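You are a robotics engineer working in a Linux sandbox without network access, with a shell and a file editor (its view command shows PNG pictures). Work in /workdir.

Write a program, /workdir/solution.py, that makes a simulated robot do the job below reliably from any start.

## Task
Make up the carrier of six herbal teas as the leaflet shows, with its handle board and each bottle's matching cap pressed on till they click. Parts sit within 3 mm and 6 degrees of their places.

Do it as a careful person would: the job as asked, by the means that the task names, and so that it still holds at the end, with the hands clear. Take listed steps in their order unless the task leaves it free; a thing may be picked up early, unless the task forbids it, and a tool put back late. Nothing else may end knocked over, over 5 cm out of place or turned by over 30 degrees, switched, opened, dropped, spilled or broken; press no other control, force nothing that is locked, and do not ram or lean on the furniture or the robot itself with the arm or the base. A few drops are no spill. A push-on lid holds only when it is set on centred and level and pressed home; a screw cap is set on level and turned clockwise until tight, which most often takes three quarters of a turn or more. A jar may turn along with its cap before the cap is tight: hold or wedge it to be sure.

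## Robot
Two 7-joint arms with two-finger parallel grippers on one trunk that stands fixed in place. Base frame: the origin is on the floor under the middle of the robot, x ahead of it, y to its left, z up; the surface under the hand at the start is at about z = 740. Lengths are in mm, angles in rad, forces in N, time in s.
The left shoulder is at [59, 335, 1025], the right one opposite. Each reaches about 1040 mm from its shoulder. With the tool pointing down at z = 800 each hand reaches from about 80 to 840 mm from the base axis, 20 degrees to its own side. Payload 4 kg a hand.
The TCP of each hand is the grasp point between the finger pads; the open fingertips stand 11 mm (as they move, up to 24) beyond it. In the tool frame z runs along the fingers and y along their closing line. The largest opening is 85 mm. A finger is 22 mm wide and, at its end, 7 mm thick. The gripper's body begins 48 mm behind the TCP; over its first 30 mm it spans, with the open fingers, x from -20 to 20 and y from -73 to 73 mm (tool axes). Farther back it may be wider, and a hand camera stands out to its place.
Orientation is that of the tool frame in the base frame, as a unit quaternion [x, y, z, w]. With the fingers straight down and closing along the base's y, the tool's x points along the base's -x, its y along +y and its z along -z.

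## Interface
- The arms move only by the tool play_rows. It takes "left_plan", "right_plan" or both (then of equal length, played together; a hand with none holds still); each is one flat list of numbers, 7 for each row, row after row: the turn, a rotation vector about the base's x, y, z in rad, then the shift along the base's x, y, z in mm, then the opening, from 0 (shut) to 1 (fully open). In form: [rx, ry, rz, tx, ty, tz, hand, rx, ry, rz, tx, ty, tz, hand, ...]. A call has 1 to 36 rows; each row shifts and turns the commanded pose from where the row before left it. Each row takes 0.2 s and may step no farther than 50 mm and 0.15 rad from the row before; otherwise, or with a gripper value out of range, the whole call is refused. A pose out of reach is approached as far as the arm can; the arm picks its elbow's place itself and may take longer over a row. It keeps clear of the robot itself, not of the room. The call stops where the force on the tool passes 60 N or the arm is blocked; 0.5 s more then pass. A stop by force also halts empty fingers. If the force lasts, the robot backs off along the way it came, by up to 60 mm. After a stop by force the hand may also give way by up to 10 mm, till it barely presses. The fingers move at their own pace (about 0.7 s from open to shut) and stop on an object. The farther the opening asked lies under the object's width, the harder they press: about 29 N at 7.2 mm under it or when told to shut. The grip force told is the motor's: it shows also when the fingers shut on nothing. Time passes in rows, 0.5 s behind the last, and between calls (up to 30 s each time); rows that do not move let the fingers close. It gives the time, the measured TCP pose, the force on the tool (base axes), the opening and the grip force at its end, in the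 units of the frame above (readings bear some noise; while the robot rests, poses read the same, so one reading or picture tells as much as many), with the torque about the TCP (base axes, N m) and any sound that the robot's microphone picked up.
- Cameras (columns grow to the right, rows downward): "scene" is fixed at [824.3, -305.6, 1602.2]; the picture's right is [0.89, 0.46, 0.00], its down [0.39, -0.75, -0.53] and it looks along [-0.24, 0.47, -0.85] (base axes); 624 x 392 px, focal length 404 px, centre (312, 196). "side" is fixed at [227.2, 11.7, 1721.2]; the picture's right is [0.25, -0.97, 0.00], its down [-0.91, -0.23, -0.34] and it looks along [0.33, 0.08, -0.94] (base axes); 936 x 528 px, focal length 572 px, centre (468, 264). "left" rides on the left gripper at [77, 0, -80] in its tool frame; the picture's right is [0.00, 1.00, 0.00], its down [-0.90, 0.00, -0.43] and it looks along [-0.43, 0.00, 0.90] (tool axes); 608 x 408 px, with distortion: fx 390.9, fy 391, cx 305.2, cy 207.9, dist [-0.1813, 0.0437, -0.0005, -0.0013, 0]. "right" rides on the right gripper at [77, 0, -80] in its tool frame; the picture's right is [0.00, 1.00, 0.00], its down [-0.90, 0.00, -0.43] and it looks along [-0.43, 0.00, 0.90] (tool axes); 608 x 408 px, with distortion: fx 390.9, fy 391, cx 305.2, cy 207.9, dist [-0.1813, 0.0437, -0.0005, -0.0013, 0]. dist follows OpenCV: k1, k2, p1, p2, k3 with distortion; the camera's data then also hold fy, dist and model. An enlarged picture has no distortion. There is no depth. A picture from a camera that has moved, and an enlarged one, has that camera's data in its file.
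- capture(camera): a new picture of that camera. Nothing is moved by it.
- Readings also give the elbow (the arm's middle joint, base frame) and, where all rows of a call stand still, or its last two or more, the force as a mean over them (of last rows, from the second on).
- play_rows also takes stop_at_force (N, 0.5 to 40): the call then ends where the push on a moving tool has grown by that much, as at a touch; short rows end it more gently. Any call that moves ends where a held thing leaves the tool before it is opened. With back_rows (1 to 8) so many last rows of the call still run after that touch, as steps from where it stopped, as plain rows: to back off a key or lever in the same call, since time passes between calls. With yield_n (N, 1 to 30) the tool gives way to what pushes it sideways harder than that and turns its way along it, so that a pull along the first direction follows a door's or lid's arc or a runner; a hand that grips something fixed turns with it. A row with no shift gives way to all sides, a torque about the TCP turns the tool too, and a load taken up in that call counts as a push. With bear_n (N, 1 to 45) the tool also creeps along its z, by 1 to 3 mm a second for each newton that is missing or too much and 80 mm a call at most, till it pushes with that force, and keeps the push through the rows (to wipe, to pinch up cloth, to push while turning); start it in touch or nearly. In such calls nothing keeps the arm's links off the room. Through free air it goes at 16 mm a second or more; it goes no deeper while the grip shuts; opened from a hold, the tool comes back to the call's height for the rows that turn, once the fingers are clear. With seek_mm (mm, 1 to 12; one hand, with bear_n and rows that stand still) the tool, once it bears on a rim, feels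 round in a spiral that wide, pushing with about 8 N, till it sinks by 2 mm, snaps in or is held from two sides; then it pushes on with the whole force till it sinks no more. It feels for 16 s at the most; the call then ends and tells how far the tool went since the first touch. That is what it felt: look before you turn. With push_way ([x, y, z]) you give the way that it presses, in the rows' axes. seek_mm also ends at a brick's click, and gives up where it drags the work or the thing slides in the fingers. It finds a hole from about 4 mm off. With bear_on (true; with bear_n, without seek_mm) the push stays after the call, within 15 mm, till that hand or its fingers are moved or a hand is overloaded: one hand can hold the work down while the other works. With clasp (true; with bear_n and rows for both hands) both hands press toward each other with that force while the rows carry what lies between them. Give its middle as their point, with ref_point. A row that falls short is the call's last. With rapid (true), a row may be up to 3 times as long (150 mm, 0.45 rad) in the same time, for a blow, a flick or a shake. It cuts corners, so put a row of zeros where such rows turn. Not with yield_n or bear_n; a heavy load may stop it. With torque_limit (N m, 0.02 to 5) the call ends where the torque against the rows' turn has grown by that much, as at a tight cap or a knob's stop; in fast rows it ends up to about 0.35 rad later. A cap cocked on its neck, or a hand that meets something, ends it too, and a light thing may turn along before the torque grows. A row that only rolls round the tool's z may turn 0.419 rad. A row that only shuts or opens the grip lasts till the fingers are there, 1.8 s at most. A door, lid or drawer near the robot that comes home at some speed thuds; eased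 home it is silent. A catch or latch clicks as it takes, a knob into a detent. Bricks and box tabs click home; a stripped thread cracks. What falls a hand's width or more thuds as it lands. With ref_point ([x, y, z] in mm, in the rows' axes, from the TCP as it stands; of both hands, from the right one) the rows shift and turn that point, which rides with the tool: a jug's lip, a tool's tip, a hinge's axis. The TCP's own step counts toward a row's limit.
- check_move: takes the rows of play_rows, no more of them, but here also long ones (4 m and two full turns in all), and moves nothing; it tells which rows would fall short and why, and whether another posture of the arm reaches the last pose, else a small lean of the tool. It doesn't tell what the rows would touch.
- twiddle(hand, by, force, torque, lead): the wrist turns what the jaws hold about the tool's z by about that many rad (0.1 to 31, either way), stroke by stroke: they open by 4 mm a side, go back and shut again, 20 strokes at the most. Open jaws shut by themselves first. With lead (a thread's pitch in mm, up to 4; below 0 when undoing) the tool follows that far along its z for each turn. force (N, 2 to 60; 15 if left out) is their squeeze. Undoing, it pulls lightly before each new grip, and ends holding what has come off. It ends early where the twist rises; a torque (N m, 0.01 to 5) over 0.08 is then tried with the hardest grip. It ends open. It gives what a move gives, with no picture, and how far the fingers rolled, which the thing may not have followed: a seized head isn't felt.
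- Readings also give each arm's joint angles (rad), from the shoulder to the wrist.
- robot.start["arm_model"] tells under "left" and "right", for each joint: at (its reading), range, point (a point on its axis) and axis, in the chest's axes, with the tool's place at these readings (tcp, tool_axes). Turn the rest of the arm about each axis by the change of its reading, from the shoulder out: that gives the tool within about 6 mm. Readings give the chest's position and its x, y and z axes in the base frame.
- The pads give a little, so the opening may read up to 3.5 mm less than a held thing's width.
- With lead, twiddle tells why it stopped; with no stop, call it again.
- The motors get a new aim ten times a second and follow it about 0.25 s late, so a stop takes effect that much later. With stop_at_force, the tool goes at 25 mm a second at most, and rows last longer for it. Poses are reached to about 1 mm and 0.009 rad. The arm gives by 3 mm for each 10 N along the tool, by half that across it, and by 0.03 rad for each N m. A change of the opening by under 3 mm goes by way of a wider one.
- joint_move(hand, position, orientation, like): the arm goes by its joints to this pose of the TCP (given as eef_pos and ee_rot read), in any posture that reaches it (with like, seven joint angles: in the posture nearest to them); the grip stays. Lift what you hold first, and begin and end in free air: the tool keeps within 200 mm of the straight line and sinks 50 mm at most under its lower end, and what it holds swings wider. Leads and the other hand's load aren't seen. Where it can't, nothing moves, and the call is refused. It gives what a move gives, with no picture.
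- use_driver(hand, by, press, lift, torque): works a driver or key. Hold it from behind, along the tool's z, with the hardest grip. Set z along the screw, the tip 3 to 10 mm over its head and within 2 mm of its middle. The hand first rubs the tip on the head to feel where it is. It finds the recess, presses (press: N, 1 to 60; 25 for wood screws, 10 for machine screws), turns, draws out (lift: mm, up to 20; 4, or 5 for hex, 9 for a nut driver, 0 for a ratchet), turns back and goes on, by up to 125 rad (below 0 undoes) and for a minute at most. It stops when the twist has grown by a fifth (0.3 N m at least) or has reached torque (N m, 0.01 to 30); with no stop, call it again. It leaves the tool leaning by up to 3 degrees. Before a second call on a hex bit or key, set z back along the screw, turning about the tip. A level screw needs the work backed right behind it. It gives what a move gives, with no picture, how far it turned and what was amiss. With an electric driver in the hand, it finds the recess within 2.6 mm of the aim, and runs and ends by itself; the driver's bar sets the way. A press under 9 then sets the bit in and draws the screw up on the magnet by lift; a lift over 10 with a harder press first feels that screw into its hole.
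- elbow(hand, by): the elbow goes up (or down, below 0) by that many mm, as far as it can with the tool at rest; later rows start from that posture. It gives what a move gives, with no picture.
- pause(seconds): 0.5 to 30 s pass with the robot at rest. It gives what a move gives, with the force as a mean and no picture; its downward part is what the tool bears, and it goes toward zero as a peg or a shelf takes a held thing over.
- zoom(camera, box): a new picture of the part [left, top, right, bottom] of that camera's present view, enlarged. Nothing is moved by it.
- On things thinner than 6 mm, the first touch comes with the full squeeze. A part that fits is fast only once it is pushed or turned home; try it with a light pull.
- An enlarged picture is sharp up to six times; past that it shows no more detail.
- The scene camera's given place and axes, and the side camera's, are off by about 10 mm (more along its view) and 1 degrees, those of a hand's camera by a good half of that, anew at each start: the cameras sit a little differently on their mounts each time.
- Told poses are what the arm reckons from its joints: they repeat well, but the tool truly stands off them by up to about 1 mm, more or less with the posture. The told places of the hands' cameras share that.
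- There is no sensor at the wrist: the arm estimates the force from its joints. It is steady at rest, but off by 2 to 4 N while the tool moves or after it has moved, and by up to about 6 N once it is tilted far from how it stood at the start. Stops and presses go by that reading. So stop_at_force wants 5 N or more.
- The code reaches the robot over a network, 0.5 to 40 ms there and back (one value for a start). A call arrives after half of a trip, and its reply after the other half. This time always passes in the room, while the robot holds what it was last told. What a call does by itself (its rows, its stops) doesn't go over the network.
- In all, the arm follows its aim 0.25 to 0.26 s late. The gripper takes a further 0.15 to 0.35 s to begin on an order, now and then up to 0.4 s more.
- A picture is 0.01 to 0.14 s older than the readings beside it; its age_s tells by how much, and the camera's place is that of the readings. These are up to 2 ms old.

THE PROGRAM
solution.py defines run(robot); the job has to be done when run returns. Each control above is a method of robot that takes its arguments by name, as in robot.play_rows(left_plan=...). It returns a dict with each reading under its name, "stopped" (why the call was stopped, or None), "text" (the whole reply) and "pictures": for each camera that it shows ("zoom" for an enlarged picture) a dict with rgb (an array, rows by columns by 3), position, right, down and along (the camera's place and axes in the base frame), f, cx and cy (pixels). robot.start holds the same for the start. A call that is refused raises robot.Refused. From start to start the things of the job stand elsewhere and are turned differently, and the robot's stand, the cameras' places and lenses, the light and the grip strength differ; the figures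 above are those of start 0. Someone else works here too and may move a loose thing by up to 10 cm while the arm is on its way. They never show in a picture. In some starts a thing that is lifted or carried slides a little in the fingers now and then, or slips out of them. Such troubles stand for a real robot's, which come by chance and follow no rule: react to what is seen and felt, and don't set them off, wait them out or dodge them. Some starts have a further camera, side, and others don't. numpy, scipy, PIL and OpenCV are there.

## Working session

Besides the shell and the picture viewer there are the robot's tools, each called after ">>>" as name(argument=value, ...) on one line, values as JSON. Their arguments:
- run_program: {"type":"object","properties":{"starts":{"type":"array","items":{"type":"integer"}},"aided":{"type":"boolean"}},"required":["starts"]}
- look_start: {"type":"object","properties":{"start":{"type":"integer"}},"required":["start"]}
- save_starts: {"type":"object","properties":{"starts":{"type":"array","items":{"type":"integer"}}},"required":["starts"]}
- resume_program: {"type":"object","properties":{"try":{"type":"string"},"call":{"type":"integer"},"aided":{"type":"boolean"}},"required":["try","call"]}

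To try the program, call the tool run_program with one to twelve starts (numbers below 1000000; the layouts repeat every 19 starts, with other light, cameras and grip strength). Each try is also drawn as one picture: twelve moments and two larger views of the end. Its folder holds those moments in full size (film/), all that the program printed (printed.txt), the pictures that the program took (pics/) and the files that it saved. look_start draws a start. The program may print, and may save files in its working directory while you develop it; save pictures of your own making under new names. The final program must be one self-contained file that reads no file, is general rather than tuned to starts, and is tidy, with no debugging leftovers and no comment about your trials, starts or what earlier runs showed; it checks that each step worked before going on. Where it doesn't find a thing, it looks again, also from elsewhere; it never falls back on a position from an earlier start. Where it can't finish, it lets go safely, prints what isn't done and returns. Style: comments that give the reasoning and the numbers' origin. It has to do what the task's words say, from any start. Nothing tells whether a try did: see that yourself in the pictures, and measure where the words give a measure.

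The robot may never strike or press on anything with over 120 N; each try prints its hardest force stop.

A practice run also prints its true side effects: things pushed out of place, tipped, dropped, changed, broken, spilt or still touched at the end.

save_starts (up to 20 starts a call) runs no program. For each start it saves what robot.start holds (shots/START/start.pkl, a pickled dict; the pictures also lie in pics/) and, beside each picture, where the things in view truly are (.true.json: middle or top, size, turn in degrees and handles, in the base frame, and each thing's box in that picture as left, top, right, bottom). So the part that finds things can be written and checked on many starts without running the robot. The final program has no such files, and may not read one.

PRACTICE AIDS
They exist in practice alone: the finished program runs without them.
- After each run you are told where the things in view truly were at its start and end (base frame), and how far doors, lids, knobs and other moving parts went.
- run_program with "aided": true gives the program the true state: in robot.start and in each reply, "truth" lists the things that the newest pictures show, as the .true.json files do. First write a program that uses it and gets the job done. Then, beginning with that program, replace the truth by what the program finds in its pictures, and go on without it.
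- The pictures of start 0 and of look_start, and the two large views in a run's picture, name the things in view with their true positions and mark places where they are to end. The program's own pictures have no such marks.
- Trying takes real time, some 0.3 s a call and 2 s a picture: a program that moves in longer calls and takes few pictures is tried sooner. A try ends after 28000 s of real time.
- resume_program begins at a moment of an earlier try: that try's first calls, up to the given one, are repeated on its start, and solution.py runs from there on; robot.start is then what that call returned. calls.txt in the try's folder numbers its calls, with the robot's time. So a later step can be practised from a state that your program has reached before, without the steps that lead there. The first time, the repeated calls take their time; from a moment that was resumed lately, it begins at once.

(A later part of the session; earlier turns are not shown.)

```bash
cd /workdir; ls runs/031_start108 runs/031_start108/pics | head -40; ls runs/031_start108/pics | wc -l; head -5 runs/031_start108/calls.txt; sed -n 420,920p solution.py
```

```text
runs/031_start108:
calls.txt
film
film.png
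pics
printed.txt
solution.py

runs/031_start108/pics:
000_left.json
000_left.png
000_right.json
000_right.png
000_scene.json
000_scene.png
000_side.json
000_side.png
002_right.json
002_right.png
005_right.json
005_right.png
009_left.json
009_left.png
011_left.json
011_left.png
014_left.json
014_left.png
016_left.json
016_left.png
018_left.json
018_left.png
021_left.json
021_left.png
023_left.json
023_left.png
025_left.json
025_left.png
028_left.json
028_left.png
030_left.json
714
1 3.2 s play_rows
2 3.2 s capture
3 6.5 s play_rows
4 6.5 s capture
5 11.2 s play_rows
        self.robot, self.side = robot, side
        model = robot.start['arm_model'][side]
        joints, chest = np.array(model['point']), robot.start['chest position']
        self.chain = bent(joints + chest, np.array(model['axis'], float), -np.array(model['at']))
        self.shoulder = joints[1] + chest
        self.upper, self.fore = norm(joints[3] - joints[1]), norm(joints[5] - joints[3])
        self.length = norm(model['tcp'] - joints[5])        # from the wrist to the TCP
        self.rest, self.neighbour = (PARK[side], tool(0, 0)), PARK['right' if side == 'left' else 'left']
        self.posture = None                 # the joint angles at rest
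        self.skew = np.zeros(3), np.eye(3)  # from the told pose to the camera's reckoning
        self.lens, self.cast = LENS, np.ones(3)
        self.load = self.hold = None        # the thing held, and its pose in the tool frame
        self.first = None                   # that pose when it was gripped, and as it was seen then
        self.source = None                  # the tool's pose then, if the load can't be stood up so
        self.width = 0.0                    # of the load between the pads
        self.clicked = False
        self.read(robot.start)
        self.aim, self.ask = self.pose, self.opening
        self.moves = 0                      # how many readings have trued the aim

    def read(self, reply):
        side = self.side
        self.told = (np.array(reply[side + '_eef_pos'], float),
                     Rot.from_quat(reply[side + '_ee_rot']).as_matrix())
        self.pose = self.told[0] + self.skew[0], self.skew[1] @ self.told[1]
        self.opening = float(reply[side + '_opening'])
        self.joints, self.elbow = reply[side + '_joint angles'], np.array(reply[side + '_elbow'])
        self.stopped = reply.get('stopped')

    def rebase(self):
        """Where the robot has made its measured pose the commanded one, the aim follows."""
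        self.aim, self.moves = self.pose, 1

    def wrist(self, pose):
        return backed(pose, self.length)[0]

    def spare(self, pose):
        """How much reach is left at a pose; the last 10 mm of stretch are too slack to use."""
        return self.upper + self.fore - 10 - norm(self.wrist(pose) - self.shoulder)

    def forearm(self, pose):
        """The forearm's direction at a pose, with the elbow up."""
        wrist = self.wrist(pose) - self.shoulder
        far = norm(wrist)
        dip = np.arccos(np.clip((far ** 2 + self.fore ** 2 - self.upper ** 2) / (2 * far * self.fore), -1, 1))
        return turn(dip * unit(np.cross(UP, wrist))) @ wrist

    def strain(self, pose):
        """How near the wrist's joints are to their stops (3.05, 2.04 and 3.05 rad), or the
        wrist to the shoulder, the wall, the other hand at its rest, or to being straight,
        where it flips. Past 1 it is too near."""
        forearm, fingers, wrist = self.forearm(pose), pose[1][:, 2], self.wrist(pose)
        hinge, bend = np.cross(forearm, fingers), angle(forearm, fingers)
        return max(angle(hinge, np.cross(UP, wrist - self.shoulder)) / 2.3, bend / 1.9,
                   angle(np.cross(fingers, hinge), pose[1][:, 0]) / 2.6,
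                   300 / norm(forearm), (wrist[1] - WALL + 160) / 100,
                   200 / (norm((wrist - self.neighbour)[:2]) + 1), 0.3 / (bend + 0.01))

    def route(self, start, goal):
        """The straight way, or if that strains the wrist, one through an easy pose."""
        def worst(way):
            return max(self.strain(pose) for pose in along(way))

        if worst([start, goal]) < max(0.9, self.strain(start), self.strain(goal)) + 0.1:
            return [start, goal]
        middle = (start[0] + goal[0]) / 2
        return min(([start, self.within_reach((middle, tool(yaw, tilt))), goal]
                    for yaw in range(-90, 91, 45) for tilt in (0, 20)), key=worst)

    def within_reach(self, pose):
        """The pose, its wrist leaning toward the shoulder as far as it must to get there."""
        for _ in range(25):
            if self.spare(pose) >= 0 and angle(self.forearm(pose), pose[1][:, 2]) < 1.95:
                break
            axis = np.cross(pose[1][:, 2], pose[0] - self.shoulder)
            pose = pose[0], turn(0.02 * axis / norm(axis)) @ pose[1]
        return pose

    def play(self, steps, **options):
        """Plays (turn, shift) rows, 36 to a call; True if they all ran."""
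        for k in range(0, len(steps), 36):
            part, opening = steps[k:k + 36], min(1.0, self.ask / WIDE)
            plan = [float(v) for twist, shift in part for v in (*twist, *shift, opening)]
            reply = self.robot.play_rows(**{self.side + '_plan': plan}, **options)
            self.read(reply)
            self.clicked |= any(line.startswith('heard') and ('snap' in line or 'click' in line)
                                for line in reply['text'].splitlines())
            # The pads give by 3.5 mm at most: fingers closer than that are empty.
            if self.load and (self.opening < self.width - 3.9 or 'left the tool' in (self.stopped or '')):
                load, self.load = self.load, None
                self.rebase()
                raise Setback(f'the {load} has slipped out', self.pose[0])
            if self.stopped:
                # After a touch the aim stays on the rows' line, else it is the reading.
                way = sum(shift for _, shift in part)
                if 'line' in self.stopped and np.any(way) and not any(np.any(twist) for twist, _ in part):
                    gone = way * ((self.pose[0] - self.aim[0]) @ way) / (way @ way)
                    self.aim = self.aim[0] + gone, self.aim[1]
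                else:
                    self.rebase()
                return False
            for twist, shift in part:
                self.aim = self.aim[0] + shift, turn(twist) @ self.aim[1]
        return True

    def go(self, *poses, opening=None, pace=45.0):
        """Goes through free air by straight legs, eased at their ends, at pace mm a row.
        A row may step 50 mm and 0.15 rad, so 1 mm counts as 0.003 rad."""
        self.ask = self.ask if opening is None else opening
        steps = []
        for start, goal in zip((self.aim,) + poses, poses):
            shift, twist = goal[0] - start[0], rotvec(goal[1] @ start[1].T)
            rows = max(norm(shift) / pace, norm(twist) / (pace * 0.003))
            share = np.ones(int(np.ceil(rows + 1.0)) if rows > 0.4 else 1)
            share[[0, -1]] = 0.5
            steps += [(twist * s, shift * s) for s in share / share.sum()]
        if not self.play(steps):
            raise Setback('a move was stopped: ' + self.stopped)
        off, askew = self.pose[0] - self.aim[0], rotvec(self.pose[1] @ self.aim[1].T)
        if norm(off) > 4.0 or norm(askew) > 0.04:       # four times what poses are reached to
            self.rebase()
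            raise Setback('the arm fell short')
        # The aim began as one reading: a running mean of the later ones trues it.
        self.moves += 1
        share = max(0.15, 1.0 / (self.moves + 1))
        self.aim = self.aim[0] + share * off, turn(share * askew) @ self.aim[1]

    def astray(self, elbow, pose):
        """How far the elbow is to the left of the upright plane through shoulder and wrist."""
        return (elbow - self.shoulder) @ unit(np.cross(UP, self.wrist(pose) - self.shoulder))

    def safe_steps(self, way):
        """How many steps of a way the elbow allows. The arm makes each with the least turn of
        its joints, so the elbow drifts sideways; 70 mm from the wall the arm would touch it."""
        points, axes = bent(*self.chain, self.joints)
        for k, (before, after) in enumerate(zip(way, way[1:])):
            effects = np.c_[np.cross(axes, before[0] - points), axes].T
            step = np.r_[after[0] - before[0], rotvec(after[1] @ before[1].T)]
            points, axes = bent(points, axes, np.linalg.pinv(effects) @ step)
            if points[3][1] > WALL - 100 and self.astray(points[3], after) > 25:
                return k
        return len(way)

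    def sweep(self, poses, **options):
        """Goes a long way, and sets the elbow upright where it nears the wall and at the end."""
        for last in (False, False, False, False, True):
            way = along([self.aim] + poses, 30)
            count = len(way) if last else self.safe_steps(way)
            halt, legs = way[count:count + 1], count // 30
            self.go(*poses[:legs], *halt, **options)
            if halt or abs(self.astray(self.elbow, self.pose)) > 45:
                self.read(self.robot.elbow(hand=self.side, by=150))
            if not halt:
                break
            poses = poses[legs:]

    def feel(self, force, *legs, way=-UP):
        """Moves by legs of (mm, mm a row) until a touch; True if it touched. The force
        reading is off by up to 4 N in motion, so the lightest touch is one of 7 N."""
        steps = []
        for length, pace in legs:
            n = int(np.ceil(length / pace))
            steps += [(STILL, way * length / n)] * n
        return not self.play(steps, stop_at_force=force)

    def grip(self, opening):
        self.ask = opening
        self.play([(STILL, STILL)] * 2)

    def let_go(self, opening):
        """Opens in two goes: the loose pads keep a part upright while it settles."""
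        self.load = None
        self.grip(self.width + 3)
        self.grip(opening)

    def picture(self):
        return self.robot.capture(camera=self.side)['pictures'][self.side]

    def calibrate(self, pictures):
        """The camera sits up to 2 cm and a degree off its mount. The open fingers,
        which it always sees, show where it is. True if they were made out."""
        self.cast = colour_cast(pictures)
        views = [View(picture, self.cast, LENS) for picture in pictures]
        ways = lattice((18, 1.5), (18, 1.5), (27, 3), 0, 0, 0)
        fits = [fit(views, pad_edges, GREY, nudge(view, pad_edges, GREY, at(0, 0, 0), ways),
                    (5, 5, 5, 0.02, 0.02, 0.02), 3) for view in views[-2:]]
        pose, agree = max(fits, key=SECOND)
        self.lens = join(undo(pose), LENS)
        return agree > 0.7

    def fingers(self, pose):
        return [place(pose, hull) for hull in finger_hulls(self.opening)]

    def view(self, picture):
        """A picture as a view from the trued camera, less the fingers."""
        axes = np.column_stack([picture[k] for k in ('right', 'down', 'along')])
        pose = join((np.array(picture['position']), Rot.from_matrix(axes).as_matrix()), undo(LENS))
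        return View(picture, self.cast, join(pose, self.lens), pose).without(self.fingers(pose))

    def look(self):
        """A new view. The camera's told place and the tool's differ by a millimetre
        or so with the posture; the aim is kept in the camera's reckoning."""
        view = self.view(self.picture())
        self.aim = self.aim[0] + view.tool[0] - self.pose[0], view.tool[1] @ self.pose[1].T @ self.aim[1]
        self.skew = view.tool[0] - self.told[0], view.tool[1] @ self.told[1].T
        self.pose = view.tool
        return view

    def carrying(self, pose):
        """The tool's pose that brings the load to a pose."""
        return join(pose, undo(self.hold))

    def load_points(self):
        """Points on the load, in the tool frame."""
        return place(self.hold, self.load.points()) if self.load else np.zeros((0, 3))


# ---------------------------------------------------------------- the parts
# Each has its origin in the middle of its foot and its z up; a board's x runs along it.
# The carrier's x points away from the robot and its y to the left. The sizes are
# those of the kit's parts, measured in close pictures.

FLOOR = 8.0     # the carrier's floor
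HEIGHT = {'carrier': 62.0, 'divider': 66.0, 'handle': 170.0, 'bottle': 124.0, 'cap': 14.5}
WIDTH = {'divider': 5.0, 'handle': 5.0, 'bottle': 31.0, 'cap': 38.0}     # between the pads
SOLIDS = {
    'carrier': [((61.5 * x, 91.5 * y, 31), (4 if x else 65.5, 4 if y else 95.5, 31), False)
                for x, y in ((1, 0), (-1, 0), (0, 1), (0, -1))] + [((0, 0, 4), (60, 90, 4), False)],
    'rack': [((0, 0, -2), (56, 57, 2), False), ((50, 0, 7), (6, 57, 7), False),
             ((-50, 0, 7), (6, 57, 7), False)],
    'divider': [((0, 0, 33), (56.5, 2.5, 33), False)],
    'handle': [((0, 0, 41), (86.5, 2.5, 41), False), ((0, 0, 104), (76, 2.5, 22), False),
               ((47.5, 0, 148), (7.5, 2.5, 22), False), ((-47.5, 0, 148), (7.5, 2.5, 22), False),
               ((0, 0, 160.5), (40, 2.5, 9.5), False)],
    'bottle': [((0, 0, 48), (25.5, 25.5, 48), True), ((0, 0, 110), (18, 18, 14), True)],
    'cap': [((0, 0, 7.25), (19, 19, 7.25), True)]}
# One half of a board's outline (x, z), from the foot up to the middle of the top,
# and the rest of that half's edges, with the wood on their left.
OUTLINE = {
    'divider': [(56.5, 0), (56.5, 66), (5.5, 66), (3.25, 61), (3.25, 33)],
    'handle': [(86.5, 0), (86.5, 68), (55, 126), (55, 155), (53, 162.5), (47.5, 168), (40, 170), (0, 170)]}
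LOWER_EDGES = {
    'divider': [[(0, 0), (56.5, 0)], [(3.25, 33), (0, 33)]],
    'handle': [[(0, 0), (24.5, 0), (26.75, 5), (26.75, 33), (33.25, 33), (33.25, 5), (35.5, 0), (86.5, 0)],
               [(0, 151), (27.5, 151), (36.3, 147.3), (40, 138.5), (36.3, 129.7), (27.5, 126), (0, 126)]]}
SQUARE = (1, -1), (1, 1), (-1, 1), (-1, -1), (1, -1)
RIM = np.vstack([path(*[(x * a, y * b, 62) for a, b in SQUARE[::sense]])
                 for x, y, sense in ((65.5, 95.5, 1), (57.5, 87.5, -1))])
MOUTH, TEA_LINE = ring(13.07, 124, -1), ring(18.5, 101.5)     # inside the lip; the white neck's foot
CAP_TOP = ring(18.95, 14.5)


def outline(kind):
    """All edges of a board's middle plane."""
    lines = [OUTLINE[kind]] + LOWER_EDGES[kind]
    half = np.vstack([path(*[(x, 0, z) for x, z in line]) for line in lines])
    return np.vstack([half, half * [-1, 1, 1, 1, 1, -1]])


def board_edges(kind, eye):
    """The edges of a board's narrow faces, which are lit from above, as far as they face the eye."""
    rows = []
    for side in (1, -1):
        corners = np.array([(side * x, 0, z) for x, z in OUTLINE[kind]], float)
        facing = [side * np.cross(b - a, eye - a)[1] > 0.15 * norm(b - a) * norm(eye - a)
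                  and b[0] * side < a[0] * side and b[2] >= a[2] for a, b in zip(corners, corners[1:])]
        y = np.array([0, 2.5 * side, 0])
        for k in np.nonzero(facing)[0]:
            a, b = corners[k], corners[k + 1]
            rows += [path(a + y, b + y), path(b - y, a - y)]
            if not facing[k - 1]:
                rows.append(path(a - 0.7 * y, a + 0.7 * y, step=0.5))
            if b[0] and not facing[k + 1]:
                rows.append(path(b + 0.7 * y, b - 0.7 * y, step=0.5))
    rows = np.vstack(rows or [path((-9, 2.5, 0), (9, 2.5, 0))])
    # The handle's head, 55 mm to each side at z = 160, hides some of its shoulders round z = 97.
    past = rows[:, 0] + (eye[0] - rows[:, 0]) * (160 - rows[:, 2]) / max(1.0, eye[2] - 100)
    return rows[(kind != 'handle') | (np.abs(rows[:, 2] - 97) > 30) | (np.abs(past) > 55)]


def board_top(kind):
    rows = board_edges(kind, 999 * UP)
    return rows[rows[:, 2] == HEIGHT[kind]]


def bottle_edges(eye):
    """The mouth, and the neck's foot where the collar (radius 17.8, 10 mm higher) doesn't hide it."""
    past = TEA_LINE[:, :2] + (eye[:2] - TEA_LINE[:, :2]) * 10 / max(20.0, eye[2] - 101.5)
    return np.vstack([MOUTH, TEA_LINE[norm(past, axis=1) > 18.4]])


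def bottle_paint(eye):
    """Points on a bottle's shoulder and on its label's borders, as far as they face the eye.
    The shoulder slopes; the label is only clear from 20 degrees off the vertical."""
    points = rings(((21, 98), (22.5, 95), (25.3, 73.5), (25.3, 22.5)))
    out = points[:, :2] @ eye[:2] / 25 - 25
    return points[out > np.where(points[:, 2] > 90, -10, 0.35 * eye[2] - 25)]


class Thing:
    def __init__(self, kind, pose, colour=None):
        self.kind, self.pose, self.colour = kind, pose, colour
        self.mix = TINT.get(colour) if kind == 'cap' else BLUE if kind == 'bottle' else WOOD
        self.seat = None        # its pose in the carrier, once it is in
        self.turn = np.eye(3)   # which way round it goes into its seat

    def __str__(self):
        return ' '.join(filter(None, (self.colour, self.kind)))

    def edges(self, eye):
        """Its clearest edges as it stands, seen from above."""
        if self.kind in OUTLINE:
            return board_edges(self.kind, eye)
        return bottle_edges(eye) if self.kind == 'bottle' else RIM if self.kind == 'carrier' else CAP_TOP

    def middle(self):
        return place(self.pose, (0, 0, HEIGHT.get(self.kind, 0) / 2))

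    def points(self):
        return np.vstack([skin(solid) for solid in SOLIDS[self.kind]])

    def hulls(self, above=-np.inf):
        """Its solids as clouds of points, as far as they stand above a height."""
        clouds = [place(self.pose, skin(solid)) for solid in SOLIDS[self.kind]]
        return [np.maximum(c, [-np.inf, -np.inf, above]) for c in clouds if c[:, 2].max() > above + 3]

    def gaps(self, points):
        """The distances of points from it; below 0 inside."""
        local, least = place(undo(self.pose), points), np.inf
        for middle, half, is_round in SOLIDS[self.kind]:
            d = np.abs(local - middle)
            if is_round:
                d[..., 0], d[..., 1] = np.hypot(d[..., 0], d[..., 1]), 0
            d -= half
            least = np.minimum(least, norm(np.maximum(d, 0), axis=-1) + np.minimum(d.max(-1), 0))
        return least

    def fitted(self, views, ways=None, rise=1.5):
        """Its pose in the views, standing level, and how well that agrees. It is
        also tried after the best of the ways, as the nearest view has it."""
        slack = 3, 3, rise, 0, 0, 0.0 if self.kind in ('bottle', 'cap') else 0.03
        starts = [self.pose]
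        if ways is not None:
            view = nearest(views, self.pose[0], 1)[0]
            starts.insert(0, nudge(view, self.edges, self.mix, self.pose, ways))
        return max((fit(views, self.edges, self.mix, pose, slack) for pose in starts), key=SECOND)

    def tint(self, views):
        """The shares of colours on a board's face, a cap's top, or a bottle's tea and label."""
        found = []
        for view in views:
            if self.kind in OUTLINE:
                rows = outline(self.kind)
                points = rows[:, :3] + 5 * np.cross(rows[:, 3:], (0, 1, 0))
            elif self.kind == 'cap':
                points = rings((r, 14.5) for r in (3, 7, 11, 15))
            else:
                points = bottle_paint(place(undo(self.pose), view.eye))
            if len(points):
                found.append(view.colours(place(self.pose, points)))
        return shares(np.vstack(found) if found else [])


def over_rim(things):
    """What of these things stands well over the carrier's rim, and so may hide it."""
    return [hull for t in things for hull in t.hulls(TABLE + HEIGHT['carrier'] + 13)]


def tea(tint):
    """A bottle's colour. The green ones' tea is nearly black: only their labels have it."""
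    return max(TINT, key=lambda colour: tint[colour] + (0.25 if colour == 'green' else 0))


def hollow(views, pose):
    """Whether what is taken for a cap's top is its open end. Seen at a slant, the inner
    wall then shows on the far side, under half as bright as the rest; a top is even."""
    rim, ratios = ring(1, 0)[:, :3], []
    for view in views:
        eye = place(undo(pose), view.eye) - (0, 0, 14.5)
        slant, far = np.hypot(*eye[:2]) / max(eye[2], 1e-3), rim[rim @ unit(eye * (1, 1, 0)) < -0.8]
        if 0.25 < slant < 1.1:
            wall, floor = (view.colours(place(pose, far * r + (0, 0, 14.5))) for r in (16 - 5 * slant, -9))
            if len(wall) == len(floor) == len(far):
                ratios.append(np.median(wall.sum(1)) / (np.median(floor.sum(1)) + 1))
    return bool(ratios) and np.median(ratios) < 0.66


def slotted(views, pose, colour):
    """Whether what is taken for a cap is the other job's plug of like size. That has slots,
    a quarter darker and duller than the rest; a gleam on a cap changes only one of the two."""
    top, ratios = place(pose, rings((r, 14.5) for r in (3, 6, 9, 12))), []
    for view in views:
        rgb, from_above = view.colours(top), angle(view.eye - top[0], pose[1][:, 2]) < 0.9
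        if from_above and len(rgb) == len(top) and shares(rgb)[colour] > 0.8:
            ratios.append(max(np.percentile(v, 3) / np.median(v) for v in (rgb.sum(1), rgb @ TINT[colour])))
    return bool(ratios) and np.median(ratios) < 0.86


def slot_lead(views, pose):
    """How much more a divider's upper half shows the slot than its lower half, as a
    logarithm: above 0 if the pose has it the right way up, below 0 if not."""
    leads, z = [], np.r_[44:63:2, 4:23:2]
    for view in views:
        left, middle, right = (view.colours(place(pose, np.outer(z, UP) + (x, 0, 0))) for x in (-9, 0, 9))
        facing = abs(unit(place(undo(pose), view.eye) - 33 * UP)[1]) > 0.2
        if facing and len(left) == len(middle) == len(right) == len(z):
            unlike = np.minimum(np.abs(middle - left).sum(1), np.abs(middle - right).sum(1))
            upper, lower = np.median(unlike.reshape(2, -1), 1) + 2      # the grain is 2 grey levels
            leads.append(np.log(upper / lower))
    return np.mean(leads) if leads else 1.0


# A part in plain view agrees with its edges to 0.7 or more; clutter agrees by chance to
# about 0.3. The limits from here on lie between, lower where a part may be half hidden.

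def find_carrier(views, hidden, before):
    """The carrier anywhere in reach, or where it was before, less what the parts in it hide."""
    peaks = search(views, RIM, WOOD, TABLE, (620, 120), (230, 250), np.arange(-60, 61, 1.5), 2)
    fits = [Thing('carrier', pose).fitted(views) for pose, _ in peaks]
    if before:
        fits.append(before.fitted([view.without(hidden) for view in views]))
    pose = max([(None, 0.55)] + fits, key=SECOND)[0]
    return pose and Thing('carrier', pose)


def find_boards(views, kind, before):
    """Boards that stand where one stood before, or in the rack, whose plate is 4 mm thick."""
    peaks = search(views, board_top(kind), WOOD, TABLE + 4, (720, -80), 150, np.arange(-45, 46, 2.0), 4)
    found, boards = [], []
    for poses, sure in ((before, 0.43), ([pose for pose, score in peaks if score > 0.5], 0.52)):
        fits = [Thing(kind, pose).fitted(views, lattice((9, 1), 0, 0, 0, 0, 0)) for pose in poses]
        found += [(pose, agree) for pose, agree in fits
                  if agree > sure and (kind == 'handle' or slot_lead(views, pose) > 0.2)]
    for pose, _ in sorted(found, key=SECOND, reverse=True):
        if all(norm(board.pose[0] - pose[0]) > 30 for board in boards):
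            boards.append(Thing(kind, pose))
    return boards


def find_bottles(views, middle, half, sure=0.55):
    """Bottles that stand on the worktop, by their mouths; a ring with only grey under it is none."""
    found = []
    for pose, _ in search(views, MOUTH, BLUE, TABLE, middle, half, count=int(np.max(half) / 12) + 1):
        bottle = Thing('bottle', pose)
        bottle.pose, agree = bottle.fitted(views)
        tint = bottle.tint(views)
        if agree > sure and tint['grey'] < 0.85:
            bottle.colour = tea(tint)
            found.append((bottle, agree))
    return [bottle for bottle, _ in sorted(found, key=SECOND, reverse=True)]


def find_caps(views, colour, middle, half):
    """Discs of the cap's size and colour that lie top up on the grey worktop:
    the leaflet's printed caps have brown round them."""
    found = []
    for pose, _ in search(views, CAP_TOP, TINT[colour], TABLE, middle, half, count=8):
        cap = Thing('cap', pose, colour)
        near = sorted((v for v in views if v.sees(v.pixels(place(pose, CAP_TOP[:, :3]))).mean() > 0.7),
                      key=lambda v: -cap.tint([v])[colour])[:2]
        if not near:
            continue
        cap.pose, agree = cap.fitted(near)
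        around = shares(near[0].colours(place(cap.pose, ring(28, 7)[:, :3])))['grey']
        if (agree > 0.6 and cap.tint(near[:1])[colour] > 0.8 and around > 0.35
                and not hollow(views, cap.pose) and not slotted(views, cap.pose, colour)):
            found.append(cap)
    return found


# ---------------------------------------------------------------- parts that have fallen

# The round parts' profiles (radius, z), and the corners at which a ring shows.
PROFILE = {
    'bottle': ([(0, 0), (23.5, 0), (25.3, 4), (25.3, 21), (25.3, 76), (25.3, 84), (23, 93), (18.5, 101.5),
                (15.7, 105), (15.7, 113), (15.5, 124), (13, 124), (13, 123)], (1, 3, 4, 7, 10, 11)),
    'cap': ([(17, 1), (17, 0), (19, 0), (19, 14.5), (0, 14.5)], (1, 2, 3))}


def rays_of(view):
    """Each pixel's ray in the base frame, so long that it drops by 1 mm."""
    lens = view.lens
    v, u = np.mgrid[:view.rgb.shape[0], :view.rgb.shape[1]].astype(np.float32)
    matrix = np.array([[lens['f'], 0, lens['cx']], [0, lens.get('fy', lens['f']), lens['cy']], [0, 0, 1]])
    flat = cv2.undistortPointsIter(np.stack([u, v], -1).reshape(-1, 1, 2), matrix,
                                   np.array(lens.get('dist', np.zeros(5)), float),
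                                   None, None, (cv2.TERM_CRITERIA_COUNT, 20, 0))
    rays = np.concatenate([flat.reshape(*u.shape, 2), np.ones_like(u)[..., None]], -1) @ view.axes.T
    return (rays / np.maximum(-rays[..., 2:], 0.05)).astype(np.float32)


def stereo(views):
    """Points of all that shows an edge in the first view. The other four were taken a few cm
    to each side of it, and are laid on it for one height after another, up to the handle's."""
    first = views[0]
    rays, size = rays_of(first), first.clear.shape
    # Gleams and the hand's shadow move with the camera, so only fine detail is compared.
    detail = [view.rgb - cv2.GaussianBlur(view.rgb, (0, 0), 2.5) for view in views]
    drops = 1 / np.linspace(1 / (first.eye[2] - TABLE + 15), 1 / (first.eye[2] - TABLE - 185), 90)
    costs = np.zeros((len(drops), *size), np.float32)
    for k, drop in enumerate(drops):
```

View /workdir/runs/031_start108/film.png

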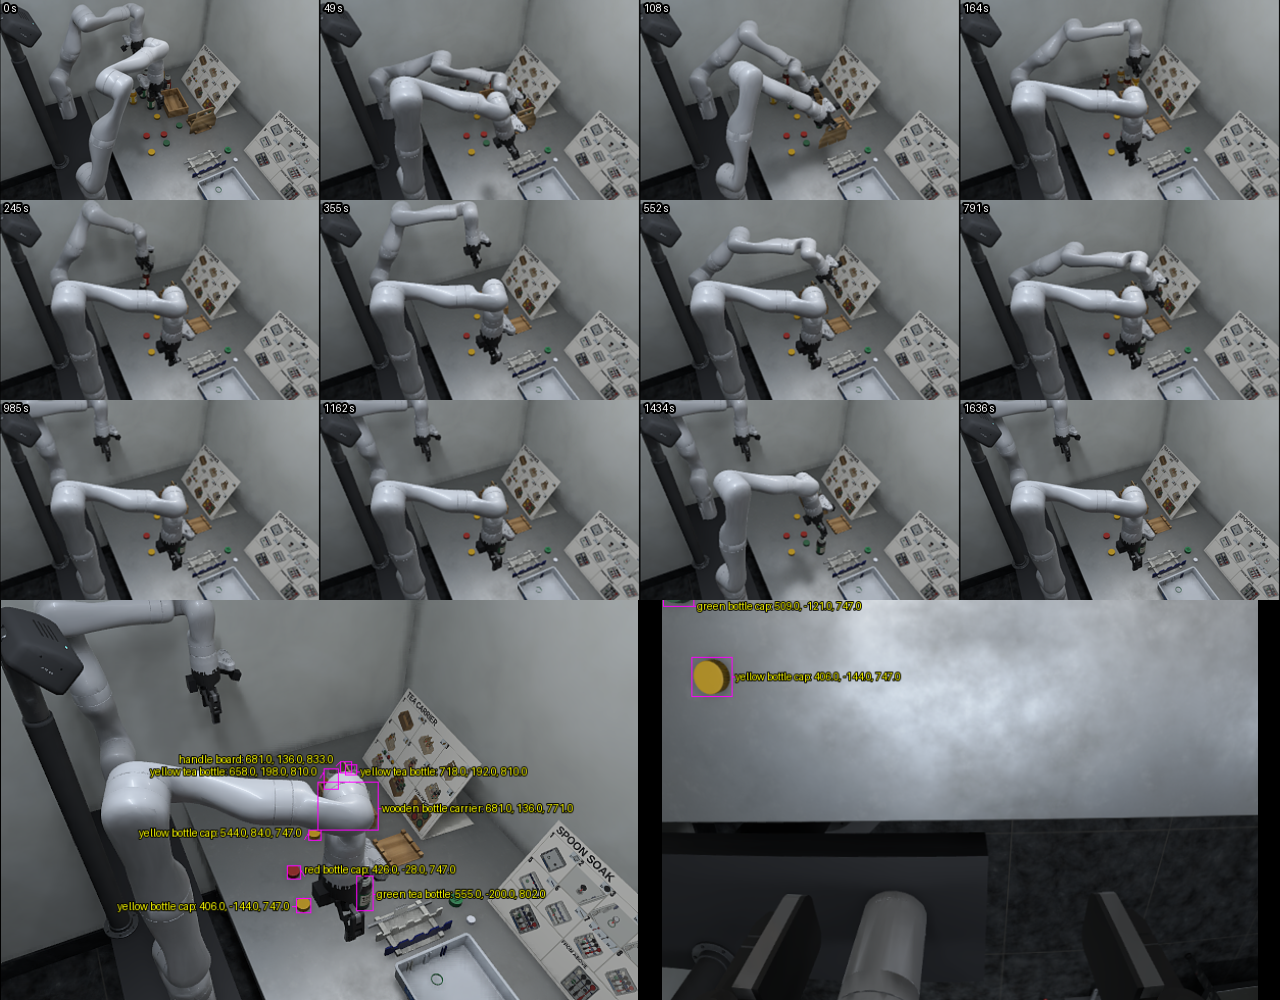

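```bash
cd /workdir && cat dev/src/50_bench.py
```

```text
# ---------------------------------------------------------------- the bench

# The leaflet's steps: kind, colour and seat in the carrier, whose red dot is at +y.
# Cells lie 60 mm apart; a cap that is home has its foot 113.5 mm over its bottle's.
CAPPED = 113.5
CELLS = [(colour, x, y) for colour, y in (('yellow', 60), ('red', 0), ('green', -60)) for x in (30, -30)]
HANDLE = 0, 0, FLOOR, 90
STEPS = ([('divider', None, (0, y, FLOOR, 0)) for y in (30, -30)] + [('handle', None, HANDLE)]
         + [('bottle', colour, (x, y, FLOOR, 0)) for colour, x, y in CELLS]
         + [('cap', colour, (x, y, FLOOR + CAPPED, 0)) for colour, x, y in CELLS])
# Openings on the way to a part and on letting go: what the neighbours leave room for.
OPENING = {'divider': (24, 22), 'handle': (25, 25), 'bottle': (52, 46), 'cap': (56, 50)}
# Tilts of the grip, the best first: the boards stand so far off that only a leaning wrist
# reaches them. Past 40 degrees the wrist would be nearly straight, where it flips.
TILTS = {'divider': (25, 30, 35, 20), 'handle': (40, 34, 28),
         'bottle': range(6, 36, 3), 'cap': range(6, 36, 3)}
TOP = TABLE + FLOOR + HEIGHT['handle']      # nothing stands taller
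RISE = 72.0     # how far a part must be able to move straight over its seat: past the dividers
# Views that cover the arms' reach: the left camera's x and y at z = 1150, and the
# tool's tilt. At a tilt of 25 the camera looks straight down.
SURVEY = [(590, 310, 12), (700, 310, 25), (700, 80, 25), (700, -100, 25), (590, -60, 12), (570, 130, 15)]
ELSEWHERE = [(520, 230, 0), (640, 390, 18), (750, 200, 32), (730, -20, 32), (640, -150, 15), (520, -80, 0)]

# What a grip costs, the tool's pose in the part's frame, and the part's poses here and at its goal.
Plan = collections.namedtuple('Plan', 'cost grip here there', defaults=[None] * 3)


def grip_on(kind, tilt, shift):
    """The tool's pose in a part's frame as it grips it, shifted along the part's x."""
    lean, axes = np.radians(tilt), tool(0, tilt)
    if kind in OUTLINE:     # a point 12 mm up the pads, 9 mm under the top edge
        up, height = 12, HEIGHT[kind] - 9
    elif kind == 'bottle':  # flat on the neck, the pads' corners just over the collar at 112
        up, height = 4, 117 + 8 * np.tan(lean)
    else:                   # the pads' corners 3 mm over the cap's foot
        up, height = 3, 6 + 11 * np.sin(lean)
    return np.array([shift, 0, height]) - axes[:, 2] * (tip(WIDTH[kind]) - up), axes


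class Bench:
    """Knows where things are, and moves the hands among them."""

    def __init__(self, robot):
        self.robot = robot
        self.left, self.right = Hand(robot, 'left'), Hand(robot, 'right')
        self.carrier = self.rack = None
        self.dot = None     # 1 or -1: the carrier stands with its red dot to the left or right
        self.loose, self.fallen, self.placed = [], [], []
        self.unseen = []    # boards that may still stand where they did, behind one that has fallen
        self.views = []     # those of the last survey

    def other(self, hand):
        return self.right if hand is self.left else self.left

    def user(self, kind):
        """The hand that puts in parts of a kind. The right one, which is free to hold the
        handle out of the dividers' way, puts that in too if it reaches so far."""
        there = join(self.goal(HANDLE), grip_on('handle', TILTS['handle'][0], 0))
        return self.right if kind == 'handle' and self.right.spare(raised(there, RISE)) > 5 else self.left

    def things(self):
        stands = [t for t in (self.carrier, self.rack) if t]
        return stands + self.loose + self.unseen + self.fallen + self.placed

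    def move_carrier(self, pose):
        self.carrier.pose = pose
        for thing in self.placed:
            thing.pose = join(pose, thing.seat)

    def outside(self, thing):
        return (np.abs(place(undo(self.carrier.pose), thing.pose[0])[:2]) > (65.5, 95.5)).any()

    def goal(self, seat):
        x, y, z, yaw = seat
        return join(self.carrier.pose, at(x, self.dot * y, z, yaw))

    def clearance(self, points, but=None):
        gaps = [t.gaps(points).min() for t in self.things()
                if t is not but and norm(t.pose[0] - points[0]) < 450]
        return min(gaps + [WALL - 8 - points[:, 1].max()])

    def choose(self, hand, thing, goal):
        """The plan with most room round the hand, the least turn and the least lean. The
        hand must reach a little above both ends of the way, where the part moves straight."""
        board = thing.kind in OUTLINE
        taking, leaving = (hand_points(opening) for opening in OPENING[thing.kind])

        def cheapest(pose, yaws, grip, rise, points):
            found = [(np.inf, pose)]
            for yaw in yaws:
                turned = pose[0], pose[1] @ spin(yaw)
                there, twist = join(turned, grip), abs(heading(turned[1][:, 0]))
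                if twist < 115 and hand.spare(raised(there, rise)) > 0:
                    room = self.clearance(place(there, points), thing)
                    if room > 1:
                        strain = max(0, hand.strain(there) - 1)
                        found.append((30 / min(room, 20) + twist / 100 + 5 * strain, turned))
            return min(found, key=FIRST)

        best = Plan(np.inf)
        for tilt, shift in itertools.product(TILTS[thing.kind], (0,) if board else (0, 2, 4)):
            grip = grip_on(thing.kind, tilt, shift)
            cost = abs(tilt - TILTS[thing.kind][0]) / 20 if board else tilt / 12 + shift / 3
            put = cheapest(goal, (0, 180) if board else (0, -8, 8), grip, RISE, leaving)
            if cost + put[0] < best.cost:
                here = thing.pose if board else at(*thing.pose[0])
                take = cheapest(here, (0, 180) if board else range(-75, 76, 15), grip, 30, taking)
                best = min(best, Plan(cost + put[0] + take[0], grip, take[1], put[1]), key=FIRST)
        return best

    def handy(self, thing):
        """Whether a standing part can be taken and put in its seat with some 4 mm of room."""
        seat = next(step[2] for step in STEPS[len(self.placed):] if step[:2] == (thing.kind, thing.colour))
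        plan = self.choose(self.user(thing.kind), thing, self.goal(seat))
        return plan.cost < (9 if thing.kind in OUTLINE else 16)

    def travel(self, hand, goal=None, opening=None, above=False):
        """Up, across and down; with above, it stops over the goal. Anything may have been
        moved since it was seen, so the crossing is over the tallest thing there is. A board
        has only a short way to go, and is carried just over the caps or the carrier."""
        fingers, load = hand_points(round(hand.opening)), hand.load_points()

        def under(height, pose):
            return max(0.0, height - place(pose, np.vstack([fingers, load]))[:, 2].min())

        def free(pose):
            return (self.clearance(place(pose, load)) > 9 and self.clearance(place(pose, fingers)) > 1 and
                    all(t.gaps(place(pose, load)).min() > 30 for t in self.loose if t.kind == 'bottle'))

        board = goal and hand.load and hand.load.kind in OUTLINE and hand.first
        for height in (TABLE + 32, TABLE + 92, TOP + 14) if board else (TOP + 14,):
            ends = [hand.within_reach(raised(p, under(height, p))) for p in (hand.aim, goal or hand.aim)]
            way = hand.route(*ends)
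            dip = max(under(height - 8, pose) for pose in along(way))
            way = [hand.within_reach(raised(pose, dip)) for pose in way]
            if height > TOP or all(free(pose) for pose in along(way, 15)):
                break
        # The first 30 mm are straight up, before the wrist leans for reach.
        way.insert(0, hand.within_reach(raised(hand.aim, min(30, under(height, hand.aim)))))
        way += [goal] if goal and not above else []
        way = [b for a, b in zip([hand.aim] + way, way) if norm(a[0] - b[0]) + 100 * norm(a[1] - b[1]) > 0.5]
        hand.sweep(way or [hand.aim], opening=opening, pace=30 if hand.load else 45)

    def park(self, hand):
        """Takes a hand to its rest. There the upper arm is upright, so that a turned shoulder
        would put the elbow out to the side, and a flipped wrist has no room to turn back:
        both are set right farther out, where the arm is more stretched."""
        spot, axes = hand.rest
        outs = spot * (1.4, 0.7, 0.96), spot * (1.6, 0.6, 1)
        if abs(hand.joints[0] - hand.posture[0]) > 0.8:
            self.travel(hand, (outs[0], axes))
        self.travel(hand, hand.rest)
        for out in outs:
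            if np.abs(np.subtract(hand.joints, hand.posture)).max() > 1.5:
                dbg('POSTURE', hand.joints, hand.posture)
                self.travel(hand, (out, axes))
                with contextlib.suppress(self.robot.Refused):
                    hand.read(self.robot.joint_move(hand=hand.side, position=out.tolist(), like=hand.posture,
                                                    orientation=Rot.from_matrix(axes).as_quat().tolist()))
                    hand.rebase()
                self.travel(hand, hand.rest)

    def look_from(self, hand, x, y, z, tilt):
        camera = np.array([x, y, z], float), tool(0, tilt)
        self.travel(hand, hand.within_reach(join(camera, (-LENS[0], np.eye(3)))), WIDE)
        return hand.look()

    def unfold(self, hand):
        """At the start the last joint is near its stop. Half a turn, away from the stop,
        brings the camera to the far side; the pictures on the way true the camera."""
        pictures = [self.robot.start['pictures'][hand.side]]
        left = hand is self.left
        yaw = 90 if (hand.joints[6] > 0) != left else -90
        stops = ((150, yaw, 5), (320, 0, 5)) if left else ((-220, yaw, 5), (-380, 0, 15))
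        for y, *turned in stops:
            hand.sweep([(np.array([480.0, y, 1030]), tool(*turned))], opening=WIDE)
            pictures.append(hand.picture())
        hand.posture = hand.joints
        for shift in (40, -80, 40):     # before another background, if the fingers don't stand out
            if hand.calibrate(pictures):
                break
            hand.go((hand.aim[0] + [shift, 0, 0], hand.aim[1]))
            pictures.append(hand.picture())
        return [hand.view(picture) for picture in pictures]

    def missing(self, wanted):
        """The sorts of part that the steps want and that aren't standing anywhere."""
        have, lacking = [(t.kind, t.colour) for t in self.loose], []
        for kind, colour, _ in wanted:
            if (kind, colour) in have:
                have.remove((kind, colour))
            else:
                lacking.append((kind, colour))
        return lacking

    def survey(self, wanted, views=()):
        """Finds the carrier and all parts that stand loose. If fewer are seen than
        the steps still to do want, it looks from elsewhere too."""
        self.views, before = list(views), [t for t in self.loose + self.unseen if t.kind in OUTLINE]
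        views, carrier = self.views, None
        for places in (SURVEY, ELSEWHERE):
            views += [self.look_from(self.left, x, y, 1150, tilt) for x, y, tilt in places]
            carrier = find_carrier(views, over_rim(self.placed), self.carrier) or carrier
            if not carrier:
                continue
            self.carrier = carrier
            self.move_carrier(carrier.pose)
            found = find_bottles(views, (600, 150), (300, 340))
            found += [cap for colour in TINT for cap in find_caps(views, colour, (600, 70), (300, 410))]
            for kind in sorted({step[0] for step in wanted} & set(OUTLINE)):
                found += find_boards(views, kind, [t.pose for t in before if t.kind == kind])
            self.loose = [t for t in found if self.outside(t)]
            self.unseen = [t for t in before if (t.kind, None) in self.missing(wanted)
                           and all(apart(t.pose, seen.pose) > 30 for seen in self.loose)]
            dividers = [t.pose for t in self.loose if t.kind == 'divider']
            if len(dividers) == 2 and not self.rack:        # its middle slot is the one on the right
                self.rack = Thing('rack', min(dividers, key=lambda pose: pose[0][1]))
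            dbg('survey', self.carrier.pose[0], heading(self.carrier.pose[1][:, 0]), [(str(t), t.pose[0].round().tolist()) for t in self.loose], 'missing', self.missing(wanted))
            if not self.missing(wanted):
                break
        if not carrier:
            raise Setback('the carrier was not found')

    def find_dot(self):
        """The red dot is on one long face, 80 mm from its middle and 37 up. If that spot
        of the near face is bare wood, the carrier stands the other way round."""
        spot = place(self.carrier.pose, [-65.5, 80, 37] + lattice(0, (3, 1.5), (3, 1.5)))
        hidden = [hull for t in self.loose if t.pose[0][0] < spot[0, 0] for hull in t.hulls()]
        views = list(self.views)
        for aside in (0, -90, 90, None):
            seen = [shares(view.without(hidden).colours(spot)) for view in views
                    if unit(spot[0] - view.eye) @ self.carrier.pose[1][:, 0] > 0.15]
            dbg('dot', ['%.2f/%.2f' % (s['red'], s['wood']) for s in seen])
            if any(s['red'] > 0.3 for s in seen):
                return 1
            if aside is not None:
                views.append(self.look_from(self.left, spot[0, 0] - 110, spot[0, 1] + aside, 1100, 18))
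        if any(s['wood'] > 0.9 for s in seen):
            return -1
        raise Setback("the carrier's red dot was not made out")
```

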